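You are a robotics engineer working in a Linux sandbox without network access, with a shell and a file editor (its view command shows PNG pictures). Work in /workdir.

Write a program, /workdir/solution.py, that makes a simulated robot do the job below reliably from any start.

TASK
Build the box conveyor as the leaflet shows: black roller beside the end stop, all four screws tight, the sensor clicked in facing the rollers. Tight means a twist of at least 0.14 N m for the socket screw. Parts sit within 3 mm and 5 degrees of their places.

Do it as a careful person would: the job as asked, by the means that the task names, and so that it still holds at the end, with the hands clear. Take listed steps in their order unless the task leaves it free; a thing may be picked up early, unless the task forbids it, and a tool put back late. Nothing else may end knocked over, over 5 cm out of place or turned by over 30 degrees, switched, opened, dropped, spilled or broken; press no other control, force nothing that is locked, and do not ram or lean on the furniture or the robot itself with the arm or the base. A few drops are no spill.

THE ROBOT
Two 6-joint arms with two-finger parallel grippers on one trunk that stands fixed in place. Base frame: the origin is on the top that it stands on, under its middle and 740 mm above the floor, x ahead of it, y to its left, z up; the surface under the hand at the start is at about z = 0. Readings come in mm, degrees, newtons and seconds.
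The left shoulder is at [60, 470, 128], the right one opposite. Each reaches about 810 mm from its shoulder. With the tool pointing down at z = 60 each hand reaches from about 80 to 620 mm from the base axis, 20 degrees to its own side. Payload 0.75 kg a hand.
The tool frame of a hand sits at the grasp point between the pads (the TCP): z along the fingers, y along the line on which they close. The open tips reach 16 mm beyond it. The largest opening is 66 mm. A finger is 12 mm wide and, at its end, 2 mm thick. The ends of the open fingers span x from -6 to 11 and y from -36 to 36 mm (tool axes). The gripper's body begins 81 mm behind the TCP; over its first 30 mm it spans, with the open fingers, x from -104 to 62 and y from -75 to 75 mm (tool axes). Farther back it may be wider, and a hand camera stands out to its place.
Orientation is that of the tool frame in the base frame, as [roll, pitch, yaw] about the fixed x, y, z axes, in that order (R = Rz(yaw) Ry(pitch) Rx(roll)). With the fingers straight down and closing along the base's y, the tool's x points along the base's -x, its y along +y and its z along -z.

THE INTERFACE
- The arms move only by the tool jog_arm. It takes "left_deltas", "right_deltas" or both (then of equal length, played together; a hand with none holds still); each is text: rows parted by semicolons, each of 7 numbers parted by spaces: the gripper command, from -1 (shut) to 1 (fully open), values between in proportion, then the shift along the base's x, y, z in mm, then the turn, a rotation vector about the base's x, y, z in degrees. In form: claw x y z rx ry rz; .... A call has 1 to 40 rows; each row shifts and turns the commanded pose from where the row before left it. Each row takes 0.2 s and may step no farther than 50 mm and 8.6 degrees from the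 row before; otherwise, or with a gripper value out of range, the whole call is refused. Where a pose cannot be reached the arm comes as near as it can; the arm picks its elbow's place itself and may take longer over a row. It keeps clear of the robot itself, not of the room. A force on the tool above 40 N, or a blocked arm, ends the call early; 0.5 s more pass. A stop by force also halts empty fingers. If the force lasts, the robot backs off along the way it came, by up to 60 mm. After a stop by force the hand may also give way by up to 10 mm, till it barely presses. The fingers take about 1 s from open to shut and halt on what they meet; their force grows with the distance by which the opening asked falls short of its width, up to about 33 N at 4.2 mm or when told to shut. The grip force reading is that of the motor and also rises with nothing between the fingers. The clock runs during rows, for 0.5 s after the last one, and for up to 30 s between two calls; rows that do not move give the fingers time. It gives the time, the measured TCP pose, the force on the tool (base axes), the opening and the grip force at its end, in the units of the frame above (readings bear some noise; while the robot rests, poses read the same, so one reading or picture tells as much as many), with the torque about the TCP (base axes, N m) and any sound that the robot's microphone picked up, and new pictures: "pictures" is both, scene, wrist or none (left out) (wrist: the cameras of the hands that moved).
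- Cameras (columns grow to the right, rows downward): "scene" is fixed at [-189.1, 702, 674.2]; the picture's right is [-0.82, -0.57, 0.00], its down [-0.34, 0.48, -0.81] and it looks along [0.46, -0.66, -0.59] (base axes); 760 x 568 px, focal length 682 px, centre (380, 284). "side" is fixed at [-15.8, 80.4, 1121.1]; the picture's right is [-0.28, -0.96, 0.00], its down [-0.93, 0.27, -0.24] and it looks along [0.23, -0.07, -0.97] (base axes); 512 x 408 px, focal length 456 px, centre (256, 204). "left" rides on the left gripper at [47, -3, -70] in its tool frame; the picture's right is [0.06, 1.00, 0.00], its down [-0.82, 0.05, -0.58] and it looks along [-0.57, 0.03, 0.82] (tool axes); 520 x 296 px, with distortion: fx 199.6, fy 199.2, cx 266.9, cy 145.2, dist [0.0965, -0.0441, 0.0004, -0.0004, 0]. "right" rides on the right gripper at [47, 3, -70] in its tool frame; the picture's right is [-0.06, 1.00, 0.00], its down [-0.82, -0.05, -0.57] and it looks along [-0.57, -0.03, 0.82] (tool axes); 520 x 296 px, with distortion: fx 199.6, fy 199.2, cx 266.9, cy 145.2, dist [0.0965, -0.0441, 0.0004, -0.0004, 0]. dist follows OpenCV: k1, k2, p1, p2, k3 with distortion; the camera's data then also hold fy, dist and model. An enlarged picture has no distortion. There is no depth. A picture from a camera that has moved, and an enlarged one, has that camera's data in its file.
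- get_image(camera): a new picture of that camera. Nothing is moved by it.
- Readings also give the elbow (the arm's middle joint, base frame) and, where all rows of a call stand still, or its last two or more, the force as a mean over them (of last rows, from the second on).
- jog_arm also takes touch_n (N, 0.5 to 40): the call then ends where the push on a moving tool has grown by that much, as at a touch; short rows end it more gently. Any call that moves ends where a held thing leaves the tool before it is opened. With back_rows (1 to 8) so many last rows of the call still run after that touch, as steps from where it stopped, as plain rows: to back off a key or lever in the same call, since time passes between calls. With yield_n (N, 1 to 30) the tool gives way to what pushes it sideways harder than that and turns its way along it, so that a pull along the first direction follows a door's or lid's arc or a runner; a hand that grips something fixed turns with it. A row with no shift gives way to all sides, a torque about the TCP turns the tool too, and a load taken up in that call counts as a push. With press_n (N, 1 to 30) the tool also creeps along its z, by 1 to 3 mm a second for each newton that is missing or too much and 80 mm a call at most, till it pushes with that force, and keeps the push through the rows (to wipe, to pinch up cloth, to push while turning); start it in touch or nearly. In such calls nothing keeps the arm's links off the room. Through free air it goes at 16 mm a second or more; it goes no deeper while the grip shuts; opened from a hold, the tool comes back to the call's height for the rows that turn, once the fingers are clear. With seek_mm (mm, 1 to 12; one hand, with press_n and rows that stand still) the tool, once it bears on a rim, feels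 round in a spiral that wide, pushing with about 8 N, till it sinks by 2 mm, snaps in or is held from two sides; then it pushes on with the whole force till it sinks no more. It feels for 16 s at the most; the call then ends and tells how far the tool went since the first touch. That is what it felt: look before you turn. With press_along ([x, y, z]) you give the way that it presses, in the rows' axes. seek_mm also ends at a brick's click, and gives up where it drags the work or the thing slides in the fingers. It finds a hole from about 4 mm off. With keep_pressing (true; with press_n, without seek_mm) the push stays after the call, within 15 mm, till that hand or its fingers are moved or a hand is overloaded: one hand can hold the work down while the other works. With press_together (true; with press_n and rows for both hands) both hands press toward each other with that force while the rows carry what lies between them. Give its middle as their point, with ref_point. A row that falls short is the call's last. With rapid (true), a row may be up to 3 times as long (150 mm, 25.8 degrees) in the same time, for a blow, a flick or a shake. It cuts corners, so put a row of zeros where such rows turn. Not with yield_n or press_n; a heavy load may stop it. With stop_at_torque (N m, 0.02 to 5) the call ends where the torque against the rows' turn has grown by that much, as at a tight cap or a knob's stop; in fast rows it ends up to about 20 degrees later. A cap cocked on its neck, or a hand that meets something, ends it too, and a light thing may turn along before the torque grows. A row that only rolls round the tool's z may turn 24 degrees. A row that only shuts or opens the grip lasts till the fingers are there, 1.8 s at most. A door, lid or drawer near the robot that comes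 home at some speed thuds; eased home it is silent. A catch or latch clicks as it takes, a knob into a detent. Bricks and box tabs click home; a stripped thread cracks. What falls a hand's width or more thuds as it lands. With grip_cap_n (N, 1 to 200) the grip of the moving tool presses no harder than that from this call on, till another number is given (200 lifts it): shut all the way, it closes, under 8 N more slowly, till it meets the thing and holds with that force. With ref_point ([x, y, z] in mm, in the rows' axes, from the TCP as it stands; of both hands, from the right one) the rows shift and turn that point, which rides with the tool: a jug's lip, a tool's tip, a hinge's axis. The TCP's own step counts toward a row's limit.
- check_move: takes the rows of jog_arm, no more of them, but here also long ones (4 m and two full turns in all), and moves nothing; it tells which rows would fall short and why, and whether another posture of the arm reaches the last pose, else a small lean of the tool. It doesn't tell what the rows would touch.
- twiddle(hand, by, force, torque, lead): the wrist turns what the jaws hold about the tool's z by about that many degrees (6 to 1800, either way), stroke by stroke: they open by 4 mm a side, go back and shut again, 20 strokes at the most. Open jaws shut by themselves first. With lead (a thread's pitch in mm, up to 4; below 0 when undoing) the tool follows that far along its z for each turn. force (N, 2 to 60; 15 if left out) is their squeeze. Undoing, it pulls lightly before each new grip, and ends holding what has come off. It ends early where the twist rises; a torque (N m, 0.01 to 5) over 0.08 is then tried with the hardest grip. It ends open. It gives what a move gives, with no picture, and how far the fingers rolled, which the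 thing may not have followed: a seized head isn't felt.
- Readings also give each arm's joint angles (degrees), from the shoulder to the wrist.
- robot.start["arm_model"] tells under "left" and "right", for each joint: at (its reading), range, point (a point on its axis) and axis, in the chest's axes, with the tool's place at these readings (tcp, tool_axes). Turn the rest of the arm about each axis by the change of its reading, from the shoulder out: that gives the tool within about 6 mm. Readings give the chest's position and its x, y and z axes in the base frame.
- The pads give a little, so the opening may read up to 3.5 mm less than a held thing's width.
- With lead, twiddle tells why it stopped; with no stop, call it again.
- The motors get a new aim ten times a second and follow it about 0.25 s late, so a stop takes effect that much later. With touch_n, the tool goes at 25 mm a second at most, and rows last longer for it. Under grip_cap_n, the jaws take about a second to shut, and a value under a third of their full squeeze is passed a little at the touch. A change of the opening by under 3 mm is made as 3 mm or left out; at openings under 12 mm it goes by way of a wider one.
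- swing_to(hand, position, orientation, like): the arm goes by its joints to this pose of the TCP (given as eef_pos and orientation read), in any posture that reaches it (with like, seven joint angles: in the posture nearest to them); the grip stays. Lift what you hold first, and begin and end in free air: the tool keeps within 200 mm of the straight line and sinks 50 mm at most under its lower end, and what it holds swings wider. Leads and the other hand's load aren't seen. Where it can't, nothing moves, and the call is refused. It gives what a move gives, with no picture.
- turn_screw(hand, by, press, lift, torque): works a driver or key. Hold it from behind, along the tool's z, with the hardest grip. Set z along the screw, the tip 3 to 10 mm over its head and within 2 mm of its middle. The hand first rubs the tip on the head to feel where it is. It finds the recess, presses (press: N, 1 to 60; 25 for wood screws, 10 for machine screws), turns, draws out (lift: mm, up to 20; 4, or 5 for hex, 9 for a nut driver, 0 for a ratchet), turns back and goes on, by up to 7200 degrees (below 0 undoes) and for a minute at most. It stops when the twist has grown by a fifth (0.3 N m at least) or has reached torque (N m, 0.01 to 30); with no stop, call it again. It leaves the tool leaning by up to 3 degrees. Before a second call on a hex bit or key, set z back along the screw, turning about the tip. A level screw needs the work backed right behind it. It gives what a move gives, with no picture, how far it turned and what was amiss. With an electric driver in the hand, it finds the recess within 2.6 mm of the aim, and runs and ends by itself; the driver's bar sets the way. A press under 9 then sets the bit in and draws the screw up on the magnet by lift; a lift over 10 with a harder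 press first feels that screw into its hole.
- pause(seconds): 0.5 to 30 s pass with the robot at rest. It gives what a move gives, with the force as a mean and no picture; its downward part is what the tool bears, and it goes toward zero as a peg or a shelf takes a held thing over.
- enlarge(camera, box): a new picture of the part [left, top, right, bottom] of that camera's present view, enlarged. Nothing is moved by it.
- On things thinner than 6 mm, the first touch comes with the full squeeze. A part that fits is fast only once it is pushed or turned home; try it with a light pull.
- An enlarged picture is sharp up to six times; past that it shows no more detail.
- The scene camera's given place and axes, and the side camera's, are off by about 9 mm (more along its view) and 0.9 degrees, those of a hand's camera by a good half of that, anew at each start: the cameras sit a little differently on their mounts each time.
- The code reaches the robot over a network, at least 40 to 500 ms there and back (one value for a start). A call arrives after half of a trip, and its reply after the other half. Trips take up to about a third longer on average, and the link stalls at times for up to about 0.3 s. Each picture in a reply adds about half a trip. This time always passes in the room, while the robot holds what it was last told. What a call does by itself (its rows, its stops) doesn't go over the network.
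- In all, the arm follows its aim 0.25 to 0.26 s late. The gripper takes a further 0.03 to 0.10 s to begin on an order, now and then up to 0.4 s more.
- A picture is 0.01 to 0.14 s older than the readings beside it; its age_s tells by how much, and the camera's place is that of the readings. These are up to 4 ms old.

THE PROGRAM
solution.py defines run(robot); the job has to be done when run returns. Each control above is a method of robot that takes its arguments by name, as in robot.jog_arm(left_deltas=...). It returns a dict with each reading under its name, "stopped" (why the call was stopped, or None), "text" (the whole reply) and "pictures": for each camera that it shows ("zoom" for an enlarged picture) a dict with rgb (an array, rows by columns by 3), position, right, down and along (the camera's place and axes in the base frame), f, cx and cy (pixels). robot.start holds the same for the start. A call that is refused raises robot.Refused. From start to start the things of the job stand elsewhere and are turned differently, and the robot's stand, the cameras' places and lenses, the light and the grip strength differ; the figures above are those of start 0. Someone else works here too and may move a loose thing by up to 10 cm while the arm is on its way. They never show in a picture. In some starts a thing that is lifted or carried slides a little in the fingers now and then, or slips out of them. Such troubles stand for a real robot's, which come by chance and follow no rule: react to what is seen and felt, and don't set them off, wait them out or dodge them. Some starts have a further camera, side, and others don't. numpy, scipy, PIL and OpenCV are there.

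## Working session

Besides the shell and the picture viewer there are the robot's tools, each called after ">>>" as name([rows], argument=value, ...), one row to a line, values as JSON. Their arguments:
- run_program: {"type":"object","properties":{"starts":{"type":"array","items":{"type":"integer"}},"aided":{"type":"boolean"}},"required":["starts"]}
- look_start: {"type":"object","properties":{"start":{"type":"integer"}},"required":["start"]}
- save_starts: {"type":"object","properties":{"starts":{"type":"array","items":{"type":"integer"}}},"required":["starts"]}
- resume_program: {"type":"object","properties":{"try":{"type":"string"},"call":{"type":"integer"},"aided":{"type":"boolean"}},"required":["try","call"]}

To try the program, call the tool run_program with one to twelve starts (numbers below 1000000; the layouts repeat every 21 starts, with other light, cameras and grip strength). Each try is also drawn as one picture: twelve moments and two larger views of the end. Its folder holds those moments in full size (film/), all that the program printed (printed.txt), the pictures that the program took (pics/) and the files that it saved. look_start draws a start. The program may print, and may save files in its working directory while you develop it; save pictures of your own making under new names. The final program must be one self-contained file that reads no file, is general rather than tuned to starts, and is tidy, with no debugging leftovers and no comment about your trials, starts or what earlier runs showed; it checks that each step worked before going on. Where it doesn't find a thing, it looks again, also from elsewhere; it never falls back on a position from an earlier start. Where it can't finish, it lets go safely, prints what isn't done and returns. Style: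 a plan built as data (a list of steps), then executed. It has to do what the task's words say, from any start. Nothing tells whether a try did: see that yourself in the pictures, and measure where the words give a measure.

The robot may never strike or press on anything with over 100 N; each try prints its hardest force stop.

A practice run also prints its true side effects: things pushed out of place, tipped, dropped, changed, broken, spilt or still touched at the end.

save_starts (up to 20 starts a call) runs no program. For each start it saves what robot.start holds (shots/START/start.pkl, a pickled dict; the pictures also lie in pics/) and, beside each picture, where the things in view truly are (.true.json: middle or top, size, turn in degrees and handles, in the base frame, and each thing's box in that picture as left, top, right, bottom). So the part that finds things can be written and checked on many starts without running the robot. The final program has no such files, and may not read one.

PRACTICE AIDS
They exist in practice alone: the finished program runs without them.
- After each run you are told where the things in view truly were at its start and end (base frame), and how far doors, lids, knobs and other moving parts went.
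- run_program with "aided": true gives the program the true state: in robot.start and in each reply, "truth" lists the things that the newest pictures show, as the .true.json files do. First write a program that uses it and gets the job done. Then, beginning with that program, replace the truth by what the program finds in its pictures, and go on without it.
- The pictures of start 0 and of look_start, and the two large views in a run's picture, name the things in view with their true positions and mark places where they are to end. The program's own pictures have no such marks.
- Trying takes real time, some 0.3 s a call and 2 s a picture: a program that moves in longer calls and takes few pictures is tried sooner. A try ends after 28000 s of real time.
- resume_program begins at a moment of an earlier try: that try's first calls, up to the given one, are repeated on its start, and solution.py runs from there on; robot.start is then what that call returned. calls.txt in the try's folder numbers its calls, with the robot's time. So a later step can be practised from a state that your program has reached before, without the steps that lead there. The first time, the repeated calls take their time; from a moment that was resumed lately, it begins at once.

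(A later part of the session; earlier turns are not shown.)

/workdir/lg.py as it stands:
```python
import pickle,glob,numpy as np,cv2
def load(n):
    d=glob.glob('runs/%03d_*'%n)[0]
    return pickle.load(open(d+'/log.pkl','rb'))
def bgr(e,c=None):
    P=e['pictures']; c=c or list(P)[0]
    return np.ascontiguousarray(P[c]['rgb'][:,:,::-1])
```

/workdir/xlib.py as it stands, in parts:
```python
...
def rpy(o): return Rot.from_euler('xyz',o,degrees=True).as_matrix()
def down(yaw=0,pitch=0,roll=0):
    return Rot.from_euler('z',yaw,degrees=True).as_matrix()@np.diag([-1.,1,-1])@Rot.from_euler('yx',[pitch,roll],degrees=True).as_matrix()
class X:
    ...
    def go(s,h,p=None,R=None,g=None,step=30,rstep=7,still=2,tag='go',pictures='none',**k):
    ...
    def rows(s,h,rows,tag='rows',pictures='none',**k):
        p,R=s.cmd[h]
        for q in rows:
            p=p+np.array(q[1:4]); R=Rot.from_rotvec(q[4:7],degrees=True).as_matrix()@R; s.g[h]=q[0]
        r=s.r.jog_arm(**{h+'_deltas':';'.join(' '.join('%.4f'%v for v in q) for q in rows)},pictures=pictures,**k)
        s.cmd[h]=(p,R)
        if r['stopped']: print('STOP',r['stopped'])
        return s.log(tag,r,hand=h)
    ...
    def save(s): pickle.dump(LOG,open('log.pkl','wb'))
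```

View /workdir/v/a.png

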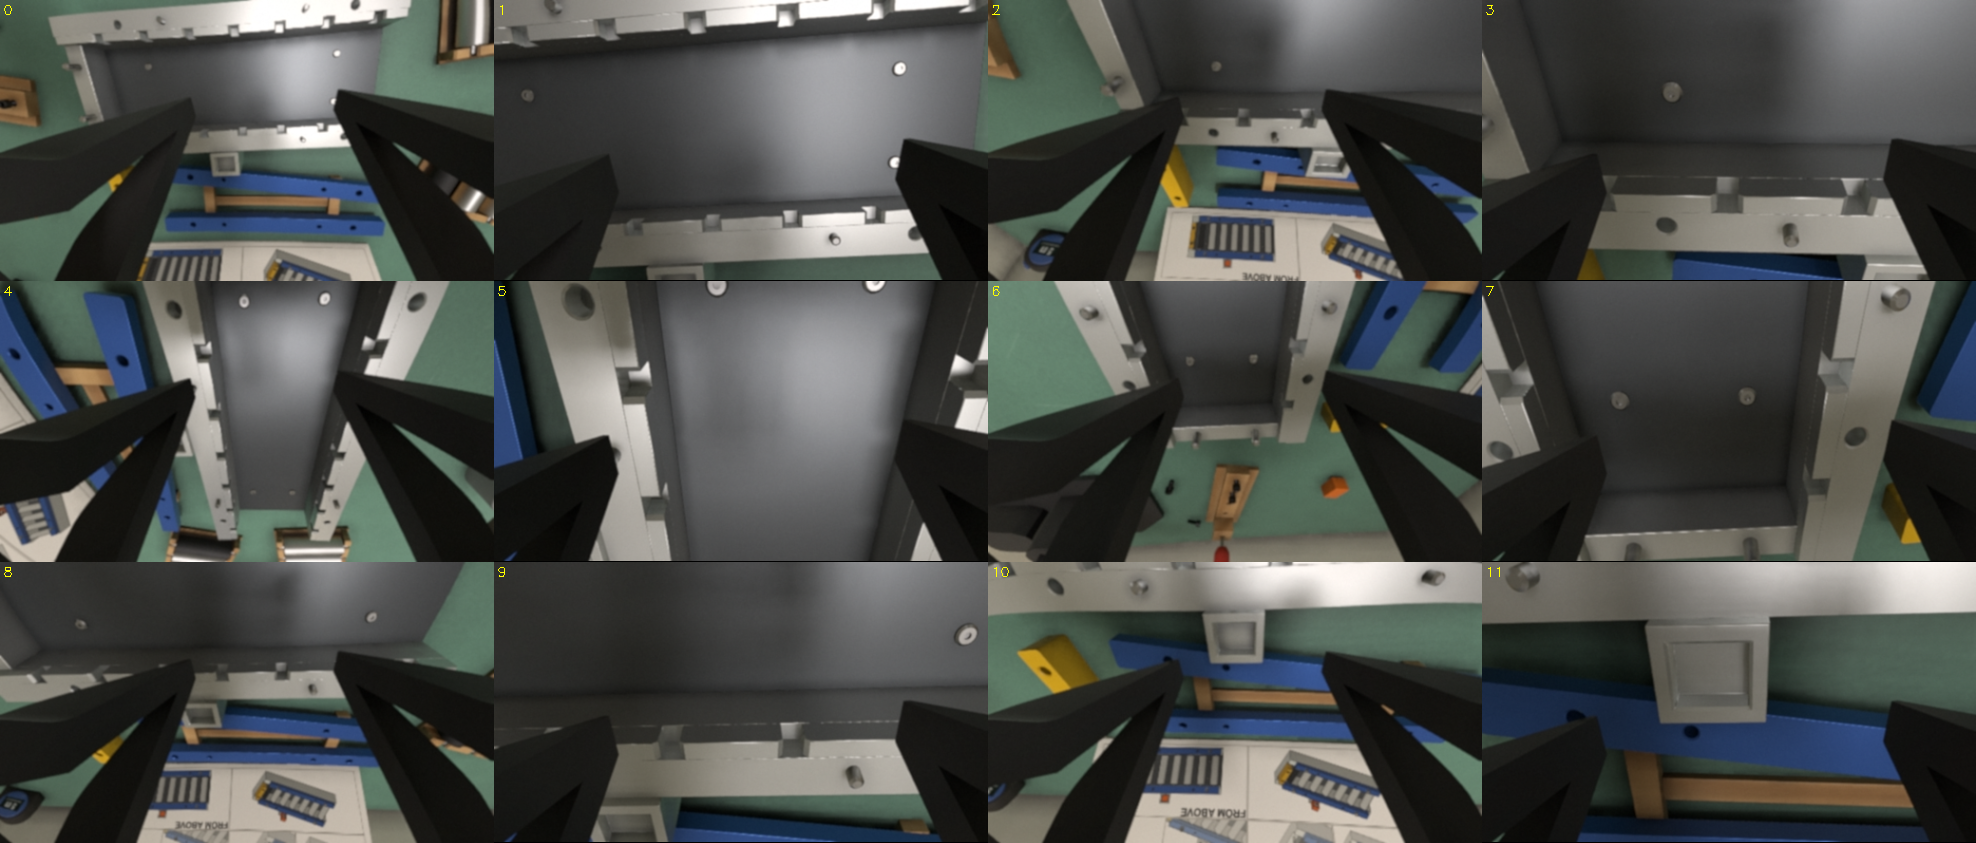

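View /workdir/v/b.png

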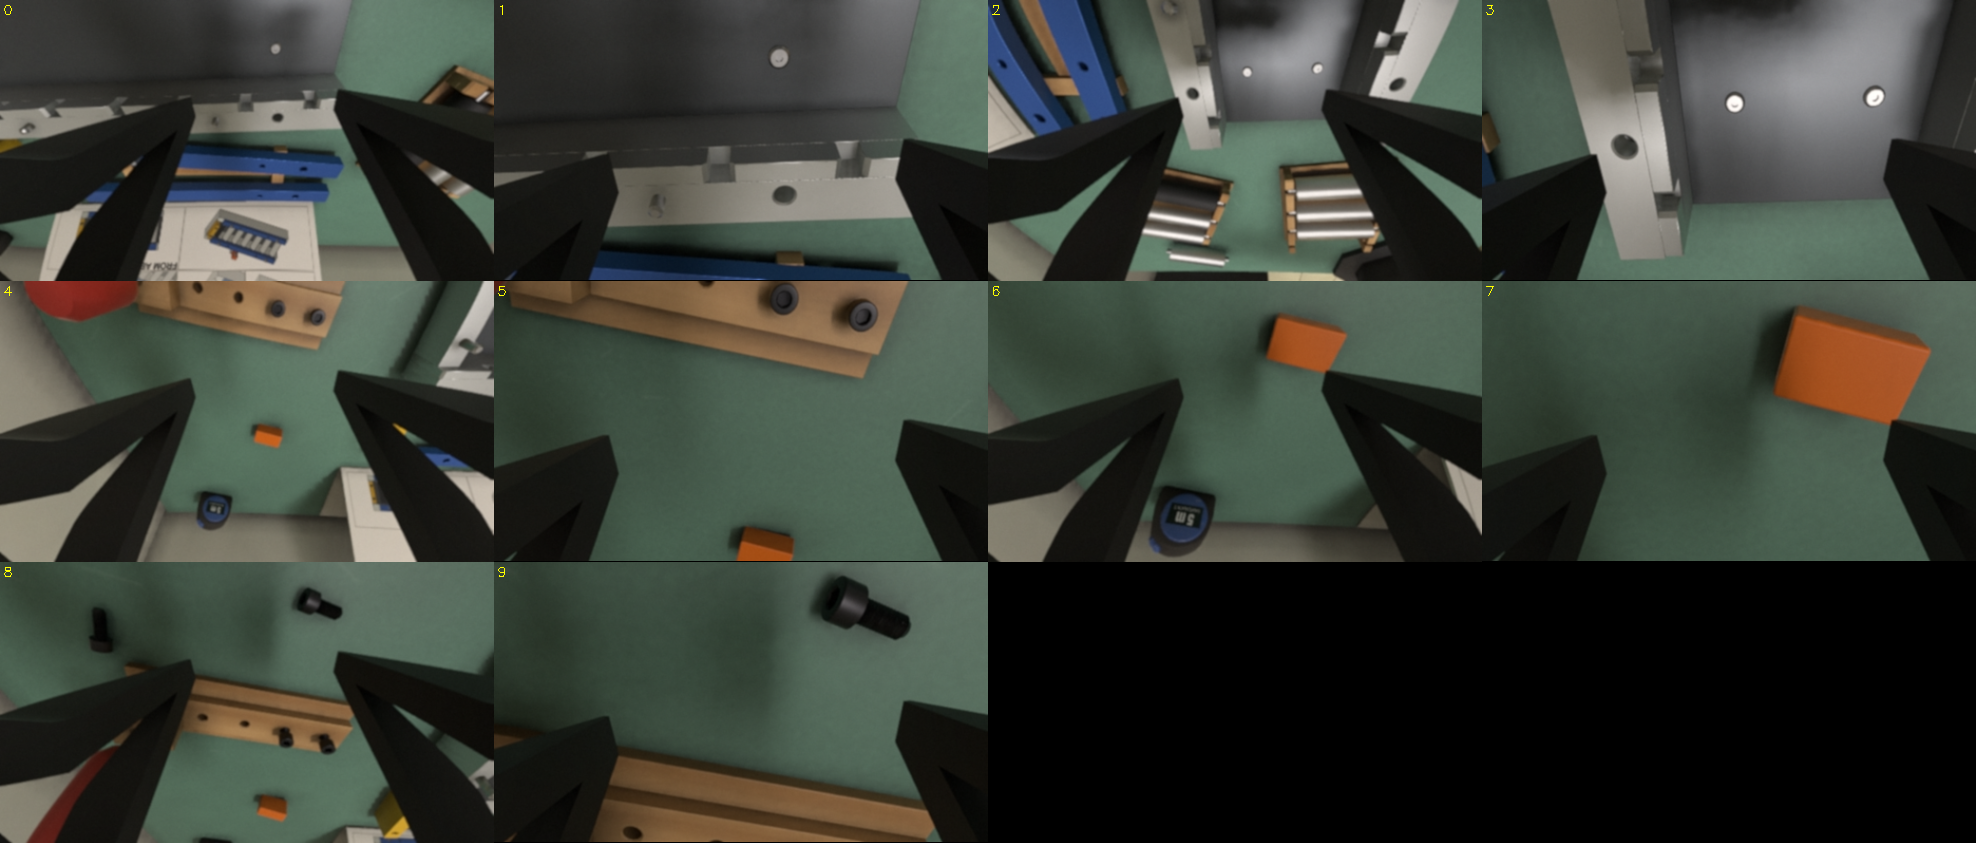

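View /workdir/v/c.png

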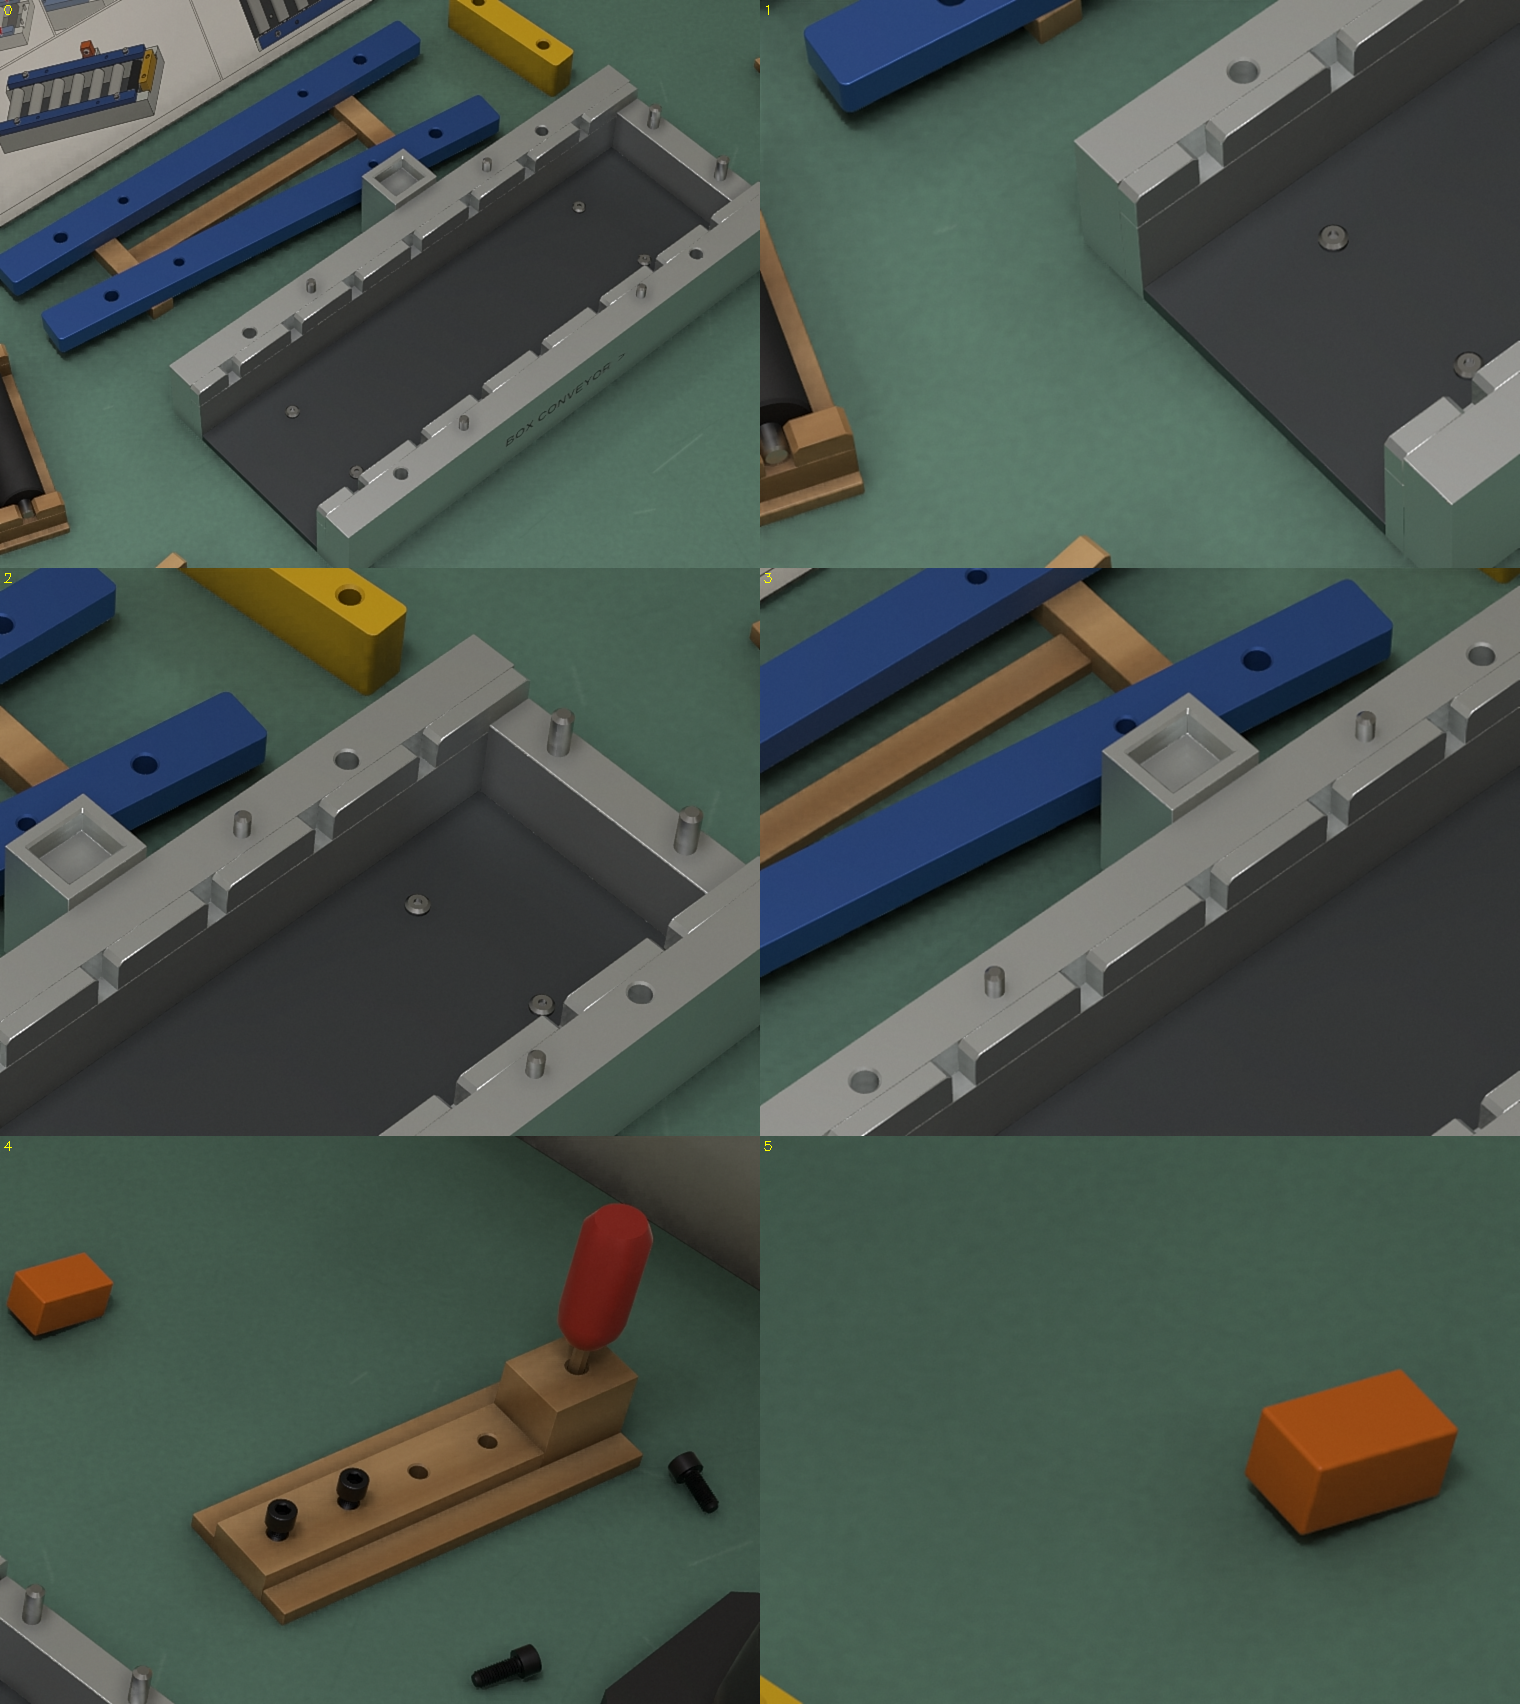

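```bash
cd /workdir; cat > body.py <<'E'
def run(robot):
    x=X(robot)
    try:
        x.go('left',[230,400,300],down())
        h='right'
        x.go(h,[320,-150,150],down(90))
        x.go(h,still=5)
        for ax in range(6):
            st=1.0 if ax<3 else 0.4
            for sg in [1]*8+[-1]*14+[1]*6:
                d=[0]*6; d[ax]=sg*st
                x.rows(h,[[1]+d],tag='st%d'%ax)
        rng=np.random.default_rng(0)
        for i in range(12):
            d=rng.normal(size=3)*20
            x.go(h,np.array([320,-150,170])+d,down(90+rng.normal()*10,rng.normal()*5,rng.normal()*5),tag='away')
            x.go(h,[320,-150,150],down(90),tag='back')
            x.go(h,still=5,tag='wait')
    finally:
        x.save()
E
cat xlib.py body.py > solution.py
```

```text
(no output)
```

>>> run_program(starts=[2], aided=true)

```text
start 2: the program ran to its end; ended at 205 s after 207 calls; force stops 0; side effects: none; picture: runs/005_start2/film.png
truly, at the start (base frame, mm): steel roller middle [442.0, 415.0, 14.0], turned -109.0 degrees; steel roller middle [216.0, 295.0, 22.0], turned -84.0 degrees; steel roller middle [221.0, 247.0, 22.0], turned -84.0 degrees; steel roller middle [226.0, 200.0, 22.0], turned -84.0 degrees; steel roller middle [462.0, 302.0, 22.0], turned -110.0 degrees; steel roller middle [445.0, 257.0, 22.0], turned -110.0 degrees; brake roller middle [429.0, 212.0, 22.0], turned -110.0 degrees; guide rail middle [449.0, -28.0, 19.0], turned -98.0 degrees; guide rail middle [521.0, -34.0, 19.0], turned -92.0 degrees; end stop middle [469.0, -256.0, 16.0], turned -86.0 degrees; socket screw middle [310.0, -387.0, 18.0], turned -102.0 degrees; socket screw middle [302.0, -424.0, 18.0], turned -102.0 degrees; socket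 screw middle [199.0, -409.0, 5.0], turned 126.0 degrees; socket screw middle [213.0, -556.0, 5.0], turned 161.0 degrees; box sensor middle [479.0, -429.0, 11.0], turned 168.0 degrees; roller rest middle [218.0, 271.0, 14.0], turned -84.0 degrees
truly, at the end (base frame, mm): steel roller middle [442.0, 415.0, 14.0], turned -109.0 degrees; steel roller middle [216.0, 295.0, 22.0], turned -84.0 degrees; steel roller middle [221.0, 247.0, 22.0], turned -84.0 degrees; steel roller middle [226.0, 200.0, 22.0], turned -84.0 degrees; steel roller middle [462.0, 302.0, 22.0], turned -110.0 degrees; steel roller middle [445.0, 257.0, 22.0], turned -110.0 degrees; brake roller middle [429.0, 212.0, 22.0], turned -110.0 degrees; guide rail middle [449.0, -28.0, 19.0], turned -98.0 degrees; guide rail middle [521.0, -34.0, 19.0], turned -92.0 degrees; end stop middle [469.0, -256.0, 16.0], turned -86.0 degrees; socket screw middle [310.0, -387.0, 18.0], turned -102.0 degrees; socket screw middle [302.0, -424.0, 18.0], turned -102.0 degrees; socket screw middle [199.0, -409.0, 5.0], turned 126.0 degrees; socket screw middle [213.0, -556.0, 5.0], turned 161.0 degrees; box sensor middle [479.0, -429.0, 11.0], turned 168.0 degrees; rail rest middle [491.0, -33.0, 6.0], turned -92.0 degrees
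```

```bash
cd /workdir; python3 - <<'E'
from lg import *
from xlib import *
np.set_printoptions(precision=2,suppress=True,linewidth=200)
L=load(5)
print(L[-1]['wall']-L[0]['wall'],L[-1]['t'],len(L))
for e in L[2:]:
    if e['tag'] in('st1','st4'): continue
    p,R=e['cmd']['right']
    w=Rot.from_matrix(rpy(e['right_orientation'])@R.T).as_rotvec(degrees=True)
    print(e['tag'],p,np.array(e['right_eef_pos'])-p,w,e['right_ft_force'],e['right_wrist_torque'],e['right_joint angles'] if e['tag'] in ('st0','back') else '')
E
```

```text
123.58679389953613 205.1 208
go [ 320. -150.  150.] [-0.7 -1.  -6.1] [-1.4   2.5  -0.23] [13.0, 16.9, 2.4] [-0.38, 0.19, 0.03] 
go [ 320. -150.  150.] [-0.8 -1.3 -6. ] [-1.3   2.5  -0.23] [11.7, 14.9, 1.5] [-0.36, 0.17, -0.01] 
st0 [ 321. -150.  150.] [-1.9 -1.4 -6. ] [-1.3   2.5  -0.23] [10.7, 14.3, 1.3] [-0.32, 0.16, -0.02] [50.3, 13.2, 0.0, 88.8, 1.1, 80.6, -39.7]
st0 [ 322. -150.  150.] [-2.4 -1.6 -5.6] [-1.3   2.5  -0.23] [3.4, 5.8, -3.3] [-0.2, 0.02, 0.01] [50.3, 13.2, 0.0, 88.9, 1.1, 80.6, -39.8]
st0 [ 323. -150.  150.] [-3.3 -1.6 -5.4] [-1.3   2.5  -0.23] [3.5, 5.2, -3.1] [-0.18, 0.06, 0.04] [50.3, 13.2, 0.0, 88.8, 1.1, 80.6, -39.8]
st0 [ 324. -150.  150.] [-3.2 -2.5 -5.4] [-1.2   2.5  -0.23] [-1.2, -1.1, -5.0] [0.06, -0.14, -0.02] [50.1, 13.2, 0.0, 88.8, 1.1, 80.6, -40.0]
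st0 [ 325. -150.  150.] [-4.  -2.4 -5. ] [-1.2   2.5  -0.23] [-2.1, -0.7, -6.7] [0.01, -0.14, -0.03] [50.0, 13.2, 0.0, 88.8, 1.1, 80.6, -40.0]
st0 [ 326. -150.  150.] [-3.8 -3.1 -4.8] [-1.2   2.4  -0.23] [-1.7, -0.3, -5.9] [-0.07, -0.11, -0.02] [49.9, 13.2, 0.0, 88.7, 1.1, 80.6, -40.2]
st0 [ 327. -150.  150.] [-3.  -3.1 -2.9] [-0.9   2.3  -0.22] [-5.1, -4.8, -8.1] [0.26, -0.35, -0.02] [49.7, 13.1, 0.0, 88.4, 1.1, 80.7, -40.4]
st0 [ 328. -150.  150.] [-3.7 -3.1 -2.6] [-0.9   2.2  -0.22] [-4.5, -2.8, -5.6] [0.05, -0.15, -0.02] [49.6, 13.1, 0.0, 88.4, 1.1, 80.7, -40.4]
st0 [ 327. -150.  150.] [-2.5 -3.  -2.4] [-0.9   2.2  -0.22] [2.4, 2.8, -0.1] [-0.25, 0.14, 0.01] [49.6, 13.1, 0.0, 88.3, 1.1, 80.7, -40.5]
st0 [ 326. -150.  150.] [-1.5 -3.  -2.3] [-0.9   2.2  -0.22] [2.6, 2.4, -1.8] [-0.19, 0.09, 0.03] [49.6, 13.1, 0.0, 88.3, 1.1, 80.7, -40.5]
st0 [ 325. -150.  150.] [-0.5 -3.  -2.1] [-0.8   2.2  -0.22] [4.9, 5.2, -1.4] [-0.02, -0.11, 0.02] [49.6, 13.1, 0.0, 88.3, 1.1, 80.7, -40.5]
st0 [ 324. -150.  150.] [ 0.2 -2.8 -2.1] [-0.8   2.2  -0.12] [11.7, 10.7, 3.6] [-0.36, 0.19, 0.05] [49.6, 13.1, 0.0, 88.3, 1.1, 80.7, -40.4]
st0 [ 323. -150.  150.] [ 0.2 -2.4 -2.1] [-0.8   2.2  -0.22] [8.9, 9.5, 1.2] [-0.1, -0.02, 0.05] [49.8, 13.1, 0.0, 88.4, 1.1, 80.7, -40.2]
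st0 [ 322. -150.  150.] [-0.5 -2.2 -3.6] [-1.    2.3  -0.22] [11.7, 13.8, 2.8] [-0.41, 0.26, 0.04] [50.0, 13.0, 0.0, 88.7, 1.1, 80.6, -40.1]
st0 [ 321. -150.  150.] [ 0.4 -2.2 -3.6] [-1.    2.3  -0.22] [11.3, 12.2, 3.1] [-0.38, 0.2, 0.05] [50.0, 13.0, 0.0, 88.7, 1.1, 80.6, -40.1]
st0 [ 320. -150.  150.] [ 0.4 -1.5 -3.4] [-1.    2.3  -0.22] [10.7, 11.1, 2.6] [-0.21, 0.1, 0.04] [50.2, 13.0, 0.0, 88.7, 1.1, 80.6, -39.9]
st0 [ 319. -150.  150.] [-0.1 -3.  -6.2] [-1.3   2.6  -0.23] [13.6, 14.5, 3.2] [-0.39, 0.25, 0.07] [50.2, 13.0, 0.0, 89.3, 1.1, 80.4, -39.8]
st0 [ 318. -150.  150.] [ 0.4 -2.9 -6.7] [-1.3   2.6  -0.23] [14.1, 15.6, 3.9] [-0.37, 0.24, 0.06] [50.3, 12.9, 0.0, 89.5, 1.1, 80.3, -39.8]
st0 [ 317. -150.  150.] [ 0.  -2.3 -7. ] [-1.3   2.6  -0.23] [12.6, 15.4, 2.4] [-0.3, 0.23, 0.07] [50.5, 12.9, 0.0, 89.5, 1.1, 80.2, -39.6]
st0 [ 316. -150.  150.] [ 0.1 -2.8 -6.6] [-1.3   2.6  -0.13] [13.8, 15.5, 2.3] [-0.42, 0.24, 0.11] [50.5, 12.7, 0.0, 89.8, 1.1, 80.2, -39.6]
st0 [ 315. -150.  150.] [-0.6 -2.  -6.8] [-1.3   2.6  -0.13] [14.1, 15.1, 2.7] [-0.41, 0.25, 0.07] [50.7, 12.6, 0.0, 89.9, 1.2, 80.2, -39.4]
st0 [ 314. -150.  150.] [ 0.1 -1.8 -6.8] [-1.3   2.6  -0.13] [13.9, 15.3, 2.8] [-0.34, 0.22, 0.04] [50.8, 12.6, 0.0, 90.0, 1.2, 80.2, -39.3]
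st0 [ 315. -150.  150.] [-1.  -1.8 -6.7] [-1.3   2.6  -0.13] [9.1, 11.1, 1.9] [-0.3, 0.19, 0.04] [50.8, 12.6, 0.0, 90.0, 1.2, 80.1, -39.3]
st0 [ 316. -150.  150.] [-2.1 -1.8 -6.6] [-1.3   2.6  -0.13] [2.7, 4.4, -4.6] [0.09, -0.13, -0.01] [50.8, 12.5, 0.0, 90.0, 1.2, 80.1, -39.3]
st0 [ 317. -150.  150.] [-3.  -1.7 -6.3] [-1.3   2.5  -0.13] [3.2, 3.8, -4.6] [0.07, -0.2, -0.03] [50.8, 12.5, 0.0, 90.0, 1.2, 80.1, -39.3]
st0 [ 318. -150.  150.] [-4.2 -1.8 -6. ] [-1.2   2.5  -0.13] [3.2, 5.4, -4.9] [-0.05, -0.01, -0.02] [50.8, 12.5, 0.0, 90.0, 1.2, 80.1, -39.3]
st0 [ 319. -150.  150.] [-3.4 -3.1 -6. ] [-1.2   2.5  -0.23] [-1.4, -0.7, -6.6] [0.09, -0.12, 0.0] [50.5, 12.5, 0.0, 89.9, 1.2, 80.2, -39.5]
st0 [ 320. -150.  150.] [-3.3 -3.5 -5.4] [-1.1   2.5  -0.22] [-4.6, -4.1, -7.1] [0.05, -0.13, -0.03] [50.4, 12.5, 0.0, 89.8, 1.2, 80.2, -39.7]
st2 [ 320. -150.  151.] [-1.1 -4.5 -4.1] [-0.8   2.2  -0.22] [-4.6, -6.9, -7.3] [0.33, -0.28, 0.01] 
st2 [ 320. -150.  152.] [-1.1 -4.5 -4.8] [-0.8   2.2  -0.22] [-3.9, -5.4, -7.5] [0.32, -0.33, 0.02] 
st2 [ 320. -150.  153.] [-1.3 -3.9 -3.5] [-0.8   2.2  -0.22] [-5.0, -7.7, -8.2] [0.29, -0.31, 0.02] 
st2 [ 320. -150.  154.] [-1.3 -4.  -4.2] [-0.8   2.3  -0.22] [-2.8, -4.4, -7.1] [0.36, -0.29, 0.04] 
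st2 [ 320. -150.  155.] [-1.6 -4.  -4.6] [-0.9   2.3  -0.22] [-3.3, -4.7, -8.6] [0.34, -0.3, 0.04] 
st2 [ 320. -150.  156.] [-2.  -3.7 -5.3] [-0.9   2.3  -0.22] [-2.8, -4.3, -7.8] [0.38, -0.31, 0.02] 
st2 [ 320. -150.  157.] [-1.8 -3.6 -4.6] [-0.9   2.3  -0.22] [-3.8, -5.3, -8.6] [0.3, -0.29, 0.0] 
st2 [ 320. -150.  158.] [-1.8 -3.8 -5. ] [-0.9   2.3  -0.22] [-2.7, -5.1, -7.9] [0.35, -0.29, 0.0] 
st2 [ 320. -150.  157.] [-1.8 -3.6 -3.7] [-0.9   2.3  -0.22] [-2.7, -4.4, -7.7] [0.31, -0.31, 0.02] 
st2 [ 320. -150.  156.] [-1.7 -3.3 -2.5] [-0.9   2.3  -0.22] [0.7, -0.4, -3.2] [0.03, -0.01, 0.04] 
st2 [ 320. -150.  155.] [-1.6 -3.1 -1.4] [-0.8   2.2  -0.22] [2.8, 3.8, -0.1] [-0.33, 0.3, 0.04] 
st2 [ 320. -150.  154.] [-1.1 -2.7 -0.4] [-0.7   2.1  -0.21] [4.0, 3.8, 0.9] [-0.37, 0.3, 0.03] 
st2 [ 320. -150.  153.] [-1.1 -2.7  0.7] [-0.7   2.1  -0.21] [3.3, 3.5, 0.8] [-0.37, 0.29, 0.07] 
st2 [ 320. -150.  152.] [-0.6 -1.9  1.6] [-0.4   1.9  -0.21] [5.2, 3.7, 3.8] [-0.33, 0.27, 0.04] 
st2 [ 320. -150.  151.] [-0.4 -1.5  2.3] [-0.3  1.8 -0.2] [7.8, 8.2, 5.1] [-0.35, 0.26, 0.05] 
st2 [ 320. -150.  150.] [-0.7 -1.7  2.9] [-0.3  1.9 -0.2] [4.5, 5.0, 4.5] [-0.38, 0.28, 0.05] 
st2 [ 320. -150.  149.] [-0.9 -2.   2.2] [-0.3  1.9 -0.2] [7.0, 7.8, 5.4] [-0.37, 0.24, 0.03] 
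st2 [ 320. -150.  148.] [-1.1 -2.1  2. ] [-0.4   1.9  -0.21] [7.5, 7.8, 5.8] [-0.35, 0.28, 0.04] 
st2 [ 320. -150.  147.] [-1.6 -2.6  1.2] [-0.4   1.9  -0.21] [7.5, 8.2, 4.7] [-0.37, 0.28, 0.05] 
st2 [ 320. -150.  146.] [-1.3 -2.2  2. ] [-0.3  1.8 -0.2] [5.6, 6.5, 5.6] [-0.33, 0.3, 0.05] 
st2 [ 320. -150.  145.] [-1.4 -2.2  2.9] [-0.3  1.8 -0.2] [5.1, 4.1, 2.8] [-0.31, 0.24, 0.05] 
st2 [ 320. -150.  144.] [-1.1 -1.6  3.8] [-0.2  1.7 -0.2] [5.3, 5.5, 5.1] [-0.33, 0.25, 0.0] 
st2 [ 320. -150.  145.] [-1.2 -1.7  2.7] [-0.2  1.7 -0.2] [2.4, 1.1, 2.6] [-0.15, 0.09, 0.09] 
st2 [ 320. -150.  146.] [-1.2 -1.7  1.6] [-0.2  1.7 -0.2] [0.4, -0.7, -0.4] [0.1, -0.15, 0.01] 
st2 [ 320. -150.  147.] [-1.3 -1.7  0.7] [-0.2  1.8 -0.2] [-1.3, -2.4, -3.6] [0.34, -0.3, 0.03] 
st2 [ 320. -150.  148.] [-1.5 -1.9 -0.3] [-0.3  1.8 -0.2] [0.3, 1.3, -2.6] [0.33, -0.27, 0.03] 
st2 [ 320. -150.  149.] [-1.9 -2.5 -1.3] [-0.5   2.   -0.11] [-3.1, -4.2, -4.7] [0.35, -0.3, 0.03] 
st2 [ 320. -150.  150.] [-2.3 -3.  -2.1] [-0.6   2.1  -0.11] [-6.2, -7.6, -7.3] [0.34, -0.32, -0.01] 
st3 [ 320. -150.  150.] [-2.7 -2.9 -1.7] [-0.8  2.3 -0.2] [-1.4, -0.1, -2.0] [-0.25, 0.09, -0.01] 
st3 [ 320. -150.  150.] [-2.6 -2.8 -1.5] [-1.2   2.3  -0.19] [-1.7, -1.4, -2.6] [-0.24, 0.05, 0.02] 
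st3 [ 320. -150.  150.] [-1.8 -1.2 -2.5] [-0.9   2.2  -0.17] [9.3, 12.7, 4.4] [-0.41, 0.22, 0.01] 
st3 [ 320. -150.  150.] [-2.1 -0.2 -4.3] [-0.8   2.2  -0.15] [10.2, 13.0, 2.1] [-0.28, 0.13, 0.0] 
st3 [ 320. -150.  150.] [-1.8 -0.5 -5. ] [-1.1   2.4  -0.14] [11.3, 14.5, 2.8] [-0.38, 0.22, -0.03] 
st3 [ 320. -150.  150.] [-1.6 -0.8 -5.8] [-1.3   2.5  -0.12] [12.2, 14.9, 2.5] [-0.39, 0.22, 0.01] 
st3 [ 320. -150.  150.] [-1.7 -0.1 -6.9] [-1.1   2.4  -0.01] [12.5, 15.5, 2.7] [-0.41, 0.19, 0.04] 
st3 [ 320. -150.  150.] [-1.6 -0.7 -6.9] [-1.5  2.4  0. ] [12.2, 15.3, 1.8] [-0.39, 0.19, 0.01] 
st3 [ 320. -150.  150.] [-1.6 -0.8 -6.9] [-1.1   2.4  -0.11] [11.5, 14.4, 0.9] [-0.36, 0.2, 0.0] 
st3 [ 320. -150.  150.] [-1.9 -1.2 -6.8] [-0.8   2.5  -0.11] [1.5, 3.4, -6.1] [0.35, -0.26, -0.06] 
st3 [ 320. -150.  150.] [-0.8 -2.4 -6.3] [-0.7   2.2  -0.04] [6.3, 6.8, -4.3] [0.42, -0.18, -0.01] 
st3 [ 320. -150.  150.] [-2.4 -3.6 -6. ] [-0.6   2.5  -0.04] [-3.4, -5.6, -8.4] [0.36, -0.33, 0.04] 
st3 [ 320. -150.  150.] [-2.6 -3.5 -5.8] [-0.5   2.2  -0.06] [-0.8, -2.0, -6.5] [0.44, -0.17, 0.01] 
st3 [ 320. -150.  150.] [-2.4 -3.7 -3.5] [-0.5   2.   -0.08] [-5.7, -7.4, -7.3] [0.46, -0.25, -0.01] 
st3 [ 320. -150.  150.] [-2.3 -3.4 -3. ] [-0.1   2.   -0.09] [-5.7, -7.8, -7.6] [0.41, -0.2, -0.02] 
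st3 [ 320. -150.  150.] [-1.6 -3.6  0.8] [ 0.   1.8 -0.2] [-7.4, -11.9, -6.4] [0.42, -0.19, 0.0] 
st3 [ 320. -150.  150.] [-1.8 -3.6  1. ] [ 0.1   1.5  -0.21] [-5.8, -8.9, -4.9] [0.42, -0.25, 0.03] 
st3 [ 320. -150.  150.] [-2.1 -4.5  2.8] [ 0.2   1.7  -0.22] [-9.5, -13.1, -6.2] [0.36, -0.28, 0.0] 
st3 [ 320. -150.  150.] [-2.4 -3.7  5.4] [ 0.3   1.5  -0.23] [-9.7, -15.6, -5.7] [0.41, -0.21, 0.04] 
st3 [ 320. -150.  150.] [-3.2 -2.8  5.2] [ 0.6   1.5  -0.23] [-10.3, -14.7, -5.6] [0.47, -0.23, 0.03] 
st3 [ 320. -150.  150.] [-3.6 -2.8  5.2] [ 0.2   1.7  -0.16] [-11.6, -14.1, -5.5] [0.35, -0.29, 0.0] 
st3 [ 320. -150.  150.] [-3.  -3.1  5.2] [ 0.1   1.6  -0.17] [-7.9, -11.7, -4.0] [0.34, -0.16, -0.01] 
st3 [ 320. -150.  150.] [-2.7 -2.8  5.1] [-0.2   1.5  -0.15] [-0.2, 1.1, 4.3] [-0.33, 0.29, 0.0] 
st3 [ 320. -150.  150.] [-2.8 -1.9  5.1] [-0.3   1.7  -0.05] [1.7, 3.4, 4.1] [-0.28, 0.05, -0.04] 
st3 [ 320. -150.  150.] [-2.4 -1.5  2.7] [-0.2   1.8  -0.04] [5.3, 6.9, 5.5] [-0.39, 0.17, 0.02] 
st3 [ 320. -150.  150.] [-2.4 -1.6  2.7] [-0.6   1.8  -0.03] [2.5, 4.5, 3.0] [-0.27, 0.04, 0.0] 
st3 [ 320. -150.  150.] [-2.1 -1.2  2.6] [-0.7   2.   -0.03] [4.5, 6.0, 4.3] [-0.4, 0.17, 0.02] 
st3 [ 320. -150.  150.] [-1.9 -0.6 -0.3] [-0.6   2.   -0.01] [8.3, 11.8, 4.9] [-0.43, 0.2, -0.01] 
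st5 [ 320. -150.  150.] [-2.9 -2.9 -4.6] [-0.81  1.8  -0.31] [-4.3, -2.7, -6.7] [0.23, -0.33, 0.01] 
st5 [ 320. -150.  150.] [-3.3 -2.5 -2.5] [-0.73  2.19 -0.11] [-7.5, -8.3, -7.6] [0.26, -0.39, -0.01] 
st5 [ 320. -150.  150.] [-3.1 -2.3 -2.3] [-0.64  2.09 -0.21] [1.0, 0.9, 0.0] [-0.3, 0.34, -0.03] 
st5 [ 320. -150.  150.] [-3.1 -2.3 -2.2] [-0.65  2.08 -0.31] [-4.0, -4.2, -5.9] [0.38, -0.29, -0.06] 
st5 [ 320. -150.  150.] [-3.  -2.2 -2.1] [-0.67  2.08 -0.41] [-2.0, -1.2, -2.7] [0.12, -0.06, -0.05] 
st5 [ 320. -150.  150.] [-3.  -2.2 -2. ] [-0.68  2.08 -0.41] [-2.3, -1.2, -3.0] [0.13, -0.04, -0.05] 
st5 [ 320. -150.  150.] [-2.8 -1.8 -1.7] [-0.6   2.07 -0.31] [-1.2, -1.2, -2.4] [0.13, -0.05, -0.04] 
st5 [ 320. -150.  150.] [-2.8 -1.8 -1.6] [-0.61  2.07 -0.21] [-1.7, -2.0, -2.9] [0.14, -0.06, -0.04] 
st5 [ 320. -150.  150.] [-2.7 -1.8 -1.4] [-0.61  2.07  0.19] [-3.7, -4.4, -5.1] [0.4, -0.26, -0.07] 
st5 [ 320. -150.  150.] [-2.6 -1.9 -1.3] [-0.59  2.08  0.29] [2.7, 2.7, 0.3] [0.06, 0.02, 0.04] 
st5 [ 320. -150.  150.] [-2.6 -1.9 -1.2] [-0.58  2.08  0.49] [-1.6, -1.4, -2.0] [0.08, -0.07, 0.02] 
st5 [ 320. -150.  150.] [-2.7 -2.  -1.1] [-0.56  1.98  0.19] [-2.3, -0.9, -2.8] [0.08, 0.0, 0.03] 
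st5 [ 320. -150.  150.] [-2.7 -2.  -1. ] [-0.55  1.99  0.39] [-2.1, -1.6, -1.8] [0.06, 0.0, 0.03] 
st5 [ 320. -150.  150.] [-2.6 -2.  -0.9] [-0.54  1.99  0.49] [-4.0, -3.0, -5.3] [0.32, -0.23, -0.02] 
st5 [ 320. -150.  150.] [-2.5 -2.  -0.8] [-0.52  2.    0.19] [-1.7, -1.4, -2.3] [0.1, -0.04, 0.02] 
st5 [ 320. -150.  150.] [-2.4 -2.  -0.7] [-0.51  2.    0.39] [2.5, 2.9, 0.1] [0.0, 0.07, 0.02] 
st5 [ 320. -150.  150.] [-2.4 -2.1 -0.7] [-0.49  2.    0.39] [-2.6, -0.5, -1.8] [0.11, -0.01, 0.07] 
st5 [ 320. -150.  150.] [-2.3 -2.  -0.6] [-0.48  2.01  0.29] [-0.7, -1.3, -2.7] [0.09, 0.0, 0.04] 
st5 [ 320. -150.  150.] [-2.1 -1.9 -0.5] [-0.47  1.91  0.39] [-1.8, -0.9, -2.7] [0.11, -0.01, 0.01] 
st5 [ 320. -150.  150.] [-2.  -1.8 -0.4] [-0.45  1.91  0.19] [-1.4, -1.8, -2.6] [0.07, -0.04, 0.06] 
st5 [ 320. -150.  150.] [-2.  -1.8 -0.3] [-0.54  1.92  0.29] [2.4, 4.0, 0.2] [0.02, 0.06, 0.01] 
st5 [ 320. -150.  150.] [-2.  -1.8 -0.2] [-0.52  1.92  0.29] [-1.0, -2.4, -2.6] [0.09, -0.06, 0.03] 
st5 [ 320. -150.  150.] [-2.  -1.8 -0.2] [-0.43  1.92 -0.11] [3.5, 3.2, -0.1] [0.0, 0.05, -0.02] 
st5 [ 320. -150.  150.] [-2.  -1.8 -0.1] [-0.44  1.91 -0.21] [-1.6, -1.7, -2.9] [0.13, -0.01, -0.03] 
st5 [ 320. -150.  150.] [-1.9 -1.8  0. ] [-0.46  1.91 -0.21] [3.4, 3.5, 0.5] [0.05, 0.03, -0.04] 
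st5 [ 320. -150.  150.] [-1.9 -1.8  0. ] [-0.47  1.91 -0.21] [4.4, 5.6, 2.1] [-0.18, 0.23, -0.08] 
st5 [ 320. -150.  150.] [-2.  -1.9 -0.1] [-0.48  1.9  -0.31] [4.5, 4.9, 2.3] [-0.2, 0.25, -0.05] 
st5 [ 320. -150.  150.] [-2.  -1.9 -0.2] [-0.49  1.9  -0.41] [4.4, 6.8, 2.5] [-0.2, 0.24, -0.04] 
away [ 322.51 -152.64  182.81] [ -2.91  -1.36 -10.01] [-1.83  2.98 -0.14] [-0.2, 0.7, -9.1] [0.26, -0.39, -0.01] 
back [ 320. -150.  150.] [-1.2 -2.9 10.2] [0.6  1.4  0.01] [2.3, 1.3, 5.9] [-0.31, 0.22, 0.06] [50.1, 10.9, 0.0, 89.0, 1.4, 80.6, -40.2]
wait [ 320. -150.  150.] [-1.3 -2.8  9.4] [0.5  1.4  0.01] [-0.8, -2.7, 3.6] [-0.16, 0.1, 0.03] 
away [ 346.08 -131.06  155.93] [-4.58 -3.14  5.87] [-0.01  1.44  0.62] [-12.6, -12.6, -4.2] [-0.24, 0.05, 0.04] 
back [ 320. -150.  150.] [ 1.6 -0.5 -4.2] [-0.89  2.5  -0.32] [12.8, 14.8, 1.8] [0.0, 0.13, -0.08] [50.1, 13.4, 0.0, 88.4, 1.3, 80.6, -39.8]
wait [ 320. -150.  150.] [ 1.1 -1.  -4.5] [-0.99  2.5  -0.32] [13.1, 14.1, 1.4] [-0.09, 0.23, -0.08] 
away [ 273.5  -154.38  145.08] [ 2.6   0.08 -2.68] [-1.36  2.11  0.16] [13.3, 14.9, 1.7] [-0.4, 0.19, 0.1] 
back [ 320. -150.  150.] [-2.  -2.5  6. ] [ 0.2  1.5 -0.1] [-11.3, -13.0, -6.0] [0.32, -0.27, -0.05] [50.3, 11.3, 0.0, 89.3, 1.2, 80.3, -39.8]
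wait [ 320. -150.  150.] [-1.7 -2.3  6.3] [ 0.2  1.4 -0.2] [-10.5, -11.1, -4.1] [0.36, -0.25, -0.06] 
away [ 328.23 -129.15  167.43] [-0.73 -4.85  4.97] [-0.27  1.44 -0.38] [-11.7, -14.5, -6.4] [0.29, -0.36, -0.06] 
back [ 320. -150.  150.] [-1.5 -0.5 -1.7] [-0.51  2.3   0.39] [9.7, 12.1, 4.4] [-0.29, 0.24, 0.05] [50.4, 12.6, 0.0, 88.9, 1.4, 80.4, -40.3]
wait [ 320. -150.  150.] [-1.7 -0.7 -1.8] [-0.61  2.3   0.39] [8.3, 10.2, 4.0] [-0.29, 0.2, 0.03] 
away [ 338.07 -148.12  155.13] [-4.97 -3.98 -3.63] [-0.84  2.26  0.34] [-4.0, -3.9, -4.8] [-0.29, 0.33, 0.06] 
back [ 320. -150.  150.] [ 0.3 -0.9 -1.4] [-0.29  2.   -0.31] [6.8, 7.0, 0.2] [0.37, -0.26, -0.08] [50.1, 12.5, 0.0, 88.9, 1.4, 80.1, -39.8]
wait [ 320. -150.  150.] [-0.1 -1.  -1.5] [-0.29  2.1  -0.31] [6.1, 7.4, -0.2] [0.36, -0.24, -0.1] 
away [ 299.81 -154.18  166.82] [ 1.99  1.58 -6.12] [-0.86  2.51 -0.54] [11.7, 14.5, 1.1] [0.42, -0.19, -0.04] 
back [ 320. -150.  150.] [-2.9 -4.5  3.9] [-0.51  1.6   0.59] [-11.4, -11.2, -2.8] [-0.36, 0.23, 0.08] [50.4, 11.3, 0.0, 89.6, 0.9, 80.5, -40.5]
wait [ 320. -150.  150.] [-2.2 -4.4  4.4] [-0.41  1.5   0.59] [-8.9, -9.9, -3.1] [-0.34, 0.13, 0.09] 
away [ 306.92 -152.59  185.68] [ 1.98 -0.61 -4.88] [-1.66  2.45 -0.18] [12.5, 14.5, 4.7] [-0.42, 0.22, 0.0] 
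back [ 320. -150.  150.] [-3.2 -3.7  4.3] [0.4 1.3 0.3] [-11.5, -12.6, -6.5] [0.38, -0.24, -0.02] [50.3, 10.9, 0.0, 90.2, 1.2, 79.5, -40.3]
wait [ 320. -150.  150.] [-2.9 -3.5  4.6] [0.4 1.2 0.3] [-9.7, -10.6, -4.3] [0.32, -0.22, 0.02] 
away [ 346.92 -134.37  175.29] [-0.22 -5.03  5.51] [ 0.62  1.82 -0.04] [-10.8, -15.8, -5.7] [0.43, -0.17, 0.13] 
back [ 320. -150.  150.] [-0.3 -1.1 -5.9] [-1.4   2.4   0.07] [12.7, 16.3, 2.5] [-0.38, 0.18, 0.01] [50.4, 13.3, 0.0, 88.7, 0.9, 80.6, -39.8]
wait [ 320. -150.  150.] [-0.4 -1.4 -5.9] [-1.4   2.4   0.07] [11.4, 15.6, 1.5] [-0.35, 0.14, -0.01] 
away [ 356.03 -123.7   177.15] [-3.73 -4.4   0.75] [0.67 1.37 0.49] [-13.0, -14.1, -7.5] [0.4, -0.21, 0.0] 
back [ 320. -150.  150.] [-0.7 -3.6 -8.3] [-1.1   2.5  -0.22] [13.6, 17.1, 3.7] [-0.4, 0.2, 0.01] [50.1, 12.9, 0.0, 89.8, 1.2, 79.8, -40.1]
wait [ 320. -150.  150.] [-0.9 -3.8 -8.3] [-1.1   2.5  -0.12] [12.1, 14.5, 0.6] [-0.39, 0.18, -0.03] 
away [ 294.23 -142.1   178.6 ] [  0.17  -3.   -10.7 ] [-1.61  2.7  -0.45] [2.0, 1.7, -8.0] [0.17, -0.29, -0.06] 
back [ 320. -150.  150.] [-5.5 -3.6  5.6] [-0.   1.9  0.3] [-6.7, -10.6, -0.5] [-0.28, 0.38, 0.01] [50.5, 11.0, 0.0, 89.8, 1.5, 80.5, -40.1]
wait [ 320. -150.  150.] [-5.2 -3.3  5.7] [-0.   1.9  0.3] [-7.5, -9.2, -0.9] [-0.22, 0.29, 0.05] 
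away [ 311.27 -173.4   204.79] [-3.97 -1.7  -9.69] [-1.24  2.62  0.32] [0.6, 1.8, -9.3] [0.33, -0.29, 0.05] 
back [ 320. -150.  150.] [-3.  -3.5  7.3] [ 0.5  1.1 -0.4] [1.5, 1.8, 6.7] [-0.33, 0.35, -0.04] [50.3, 10.6, 0.0, 89.9, 1.2, 79.8, -39.6]
wait [ 320. -150.  150.] [-3.4 -3.7  6.7] [ 0.5   1.2  -0.29] [1.4, 1.5, 6.9] [-0.24, 0.31, -0.04] 
away [ 351.67 -123.59  182.67] [-3.27 -2.61  3.33] [0.34 1.5  0.24] [-12.5, -16.1, -8.0] [0.41, -0.18, 0.06] 
back [ 320. -150.  150.] [-2.6  0.6 -6.8] [-1.2   2.4  -0.13] [12.9, 16.5, 2.0] [-0.41, 0.18, -0.01] [50.7, 13.2, 0.0, 89.1, 1.1, 80.2, -39.5]
wait [ 320. -150.  150.] [-2.7  0.3 -6.8] [-1.1   2.4  -0.12] [10.7, 14.9, 2.4] [-0.38, 0.18, -0.04] 
```

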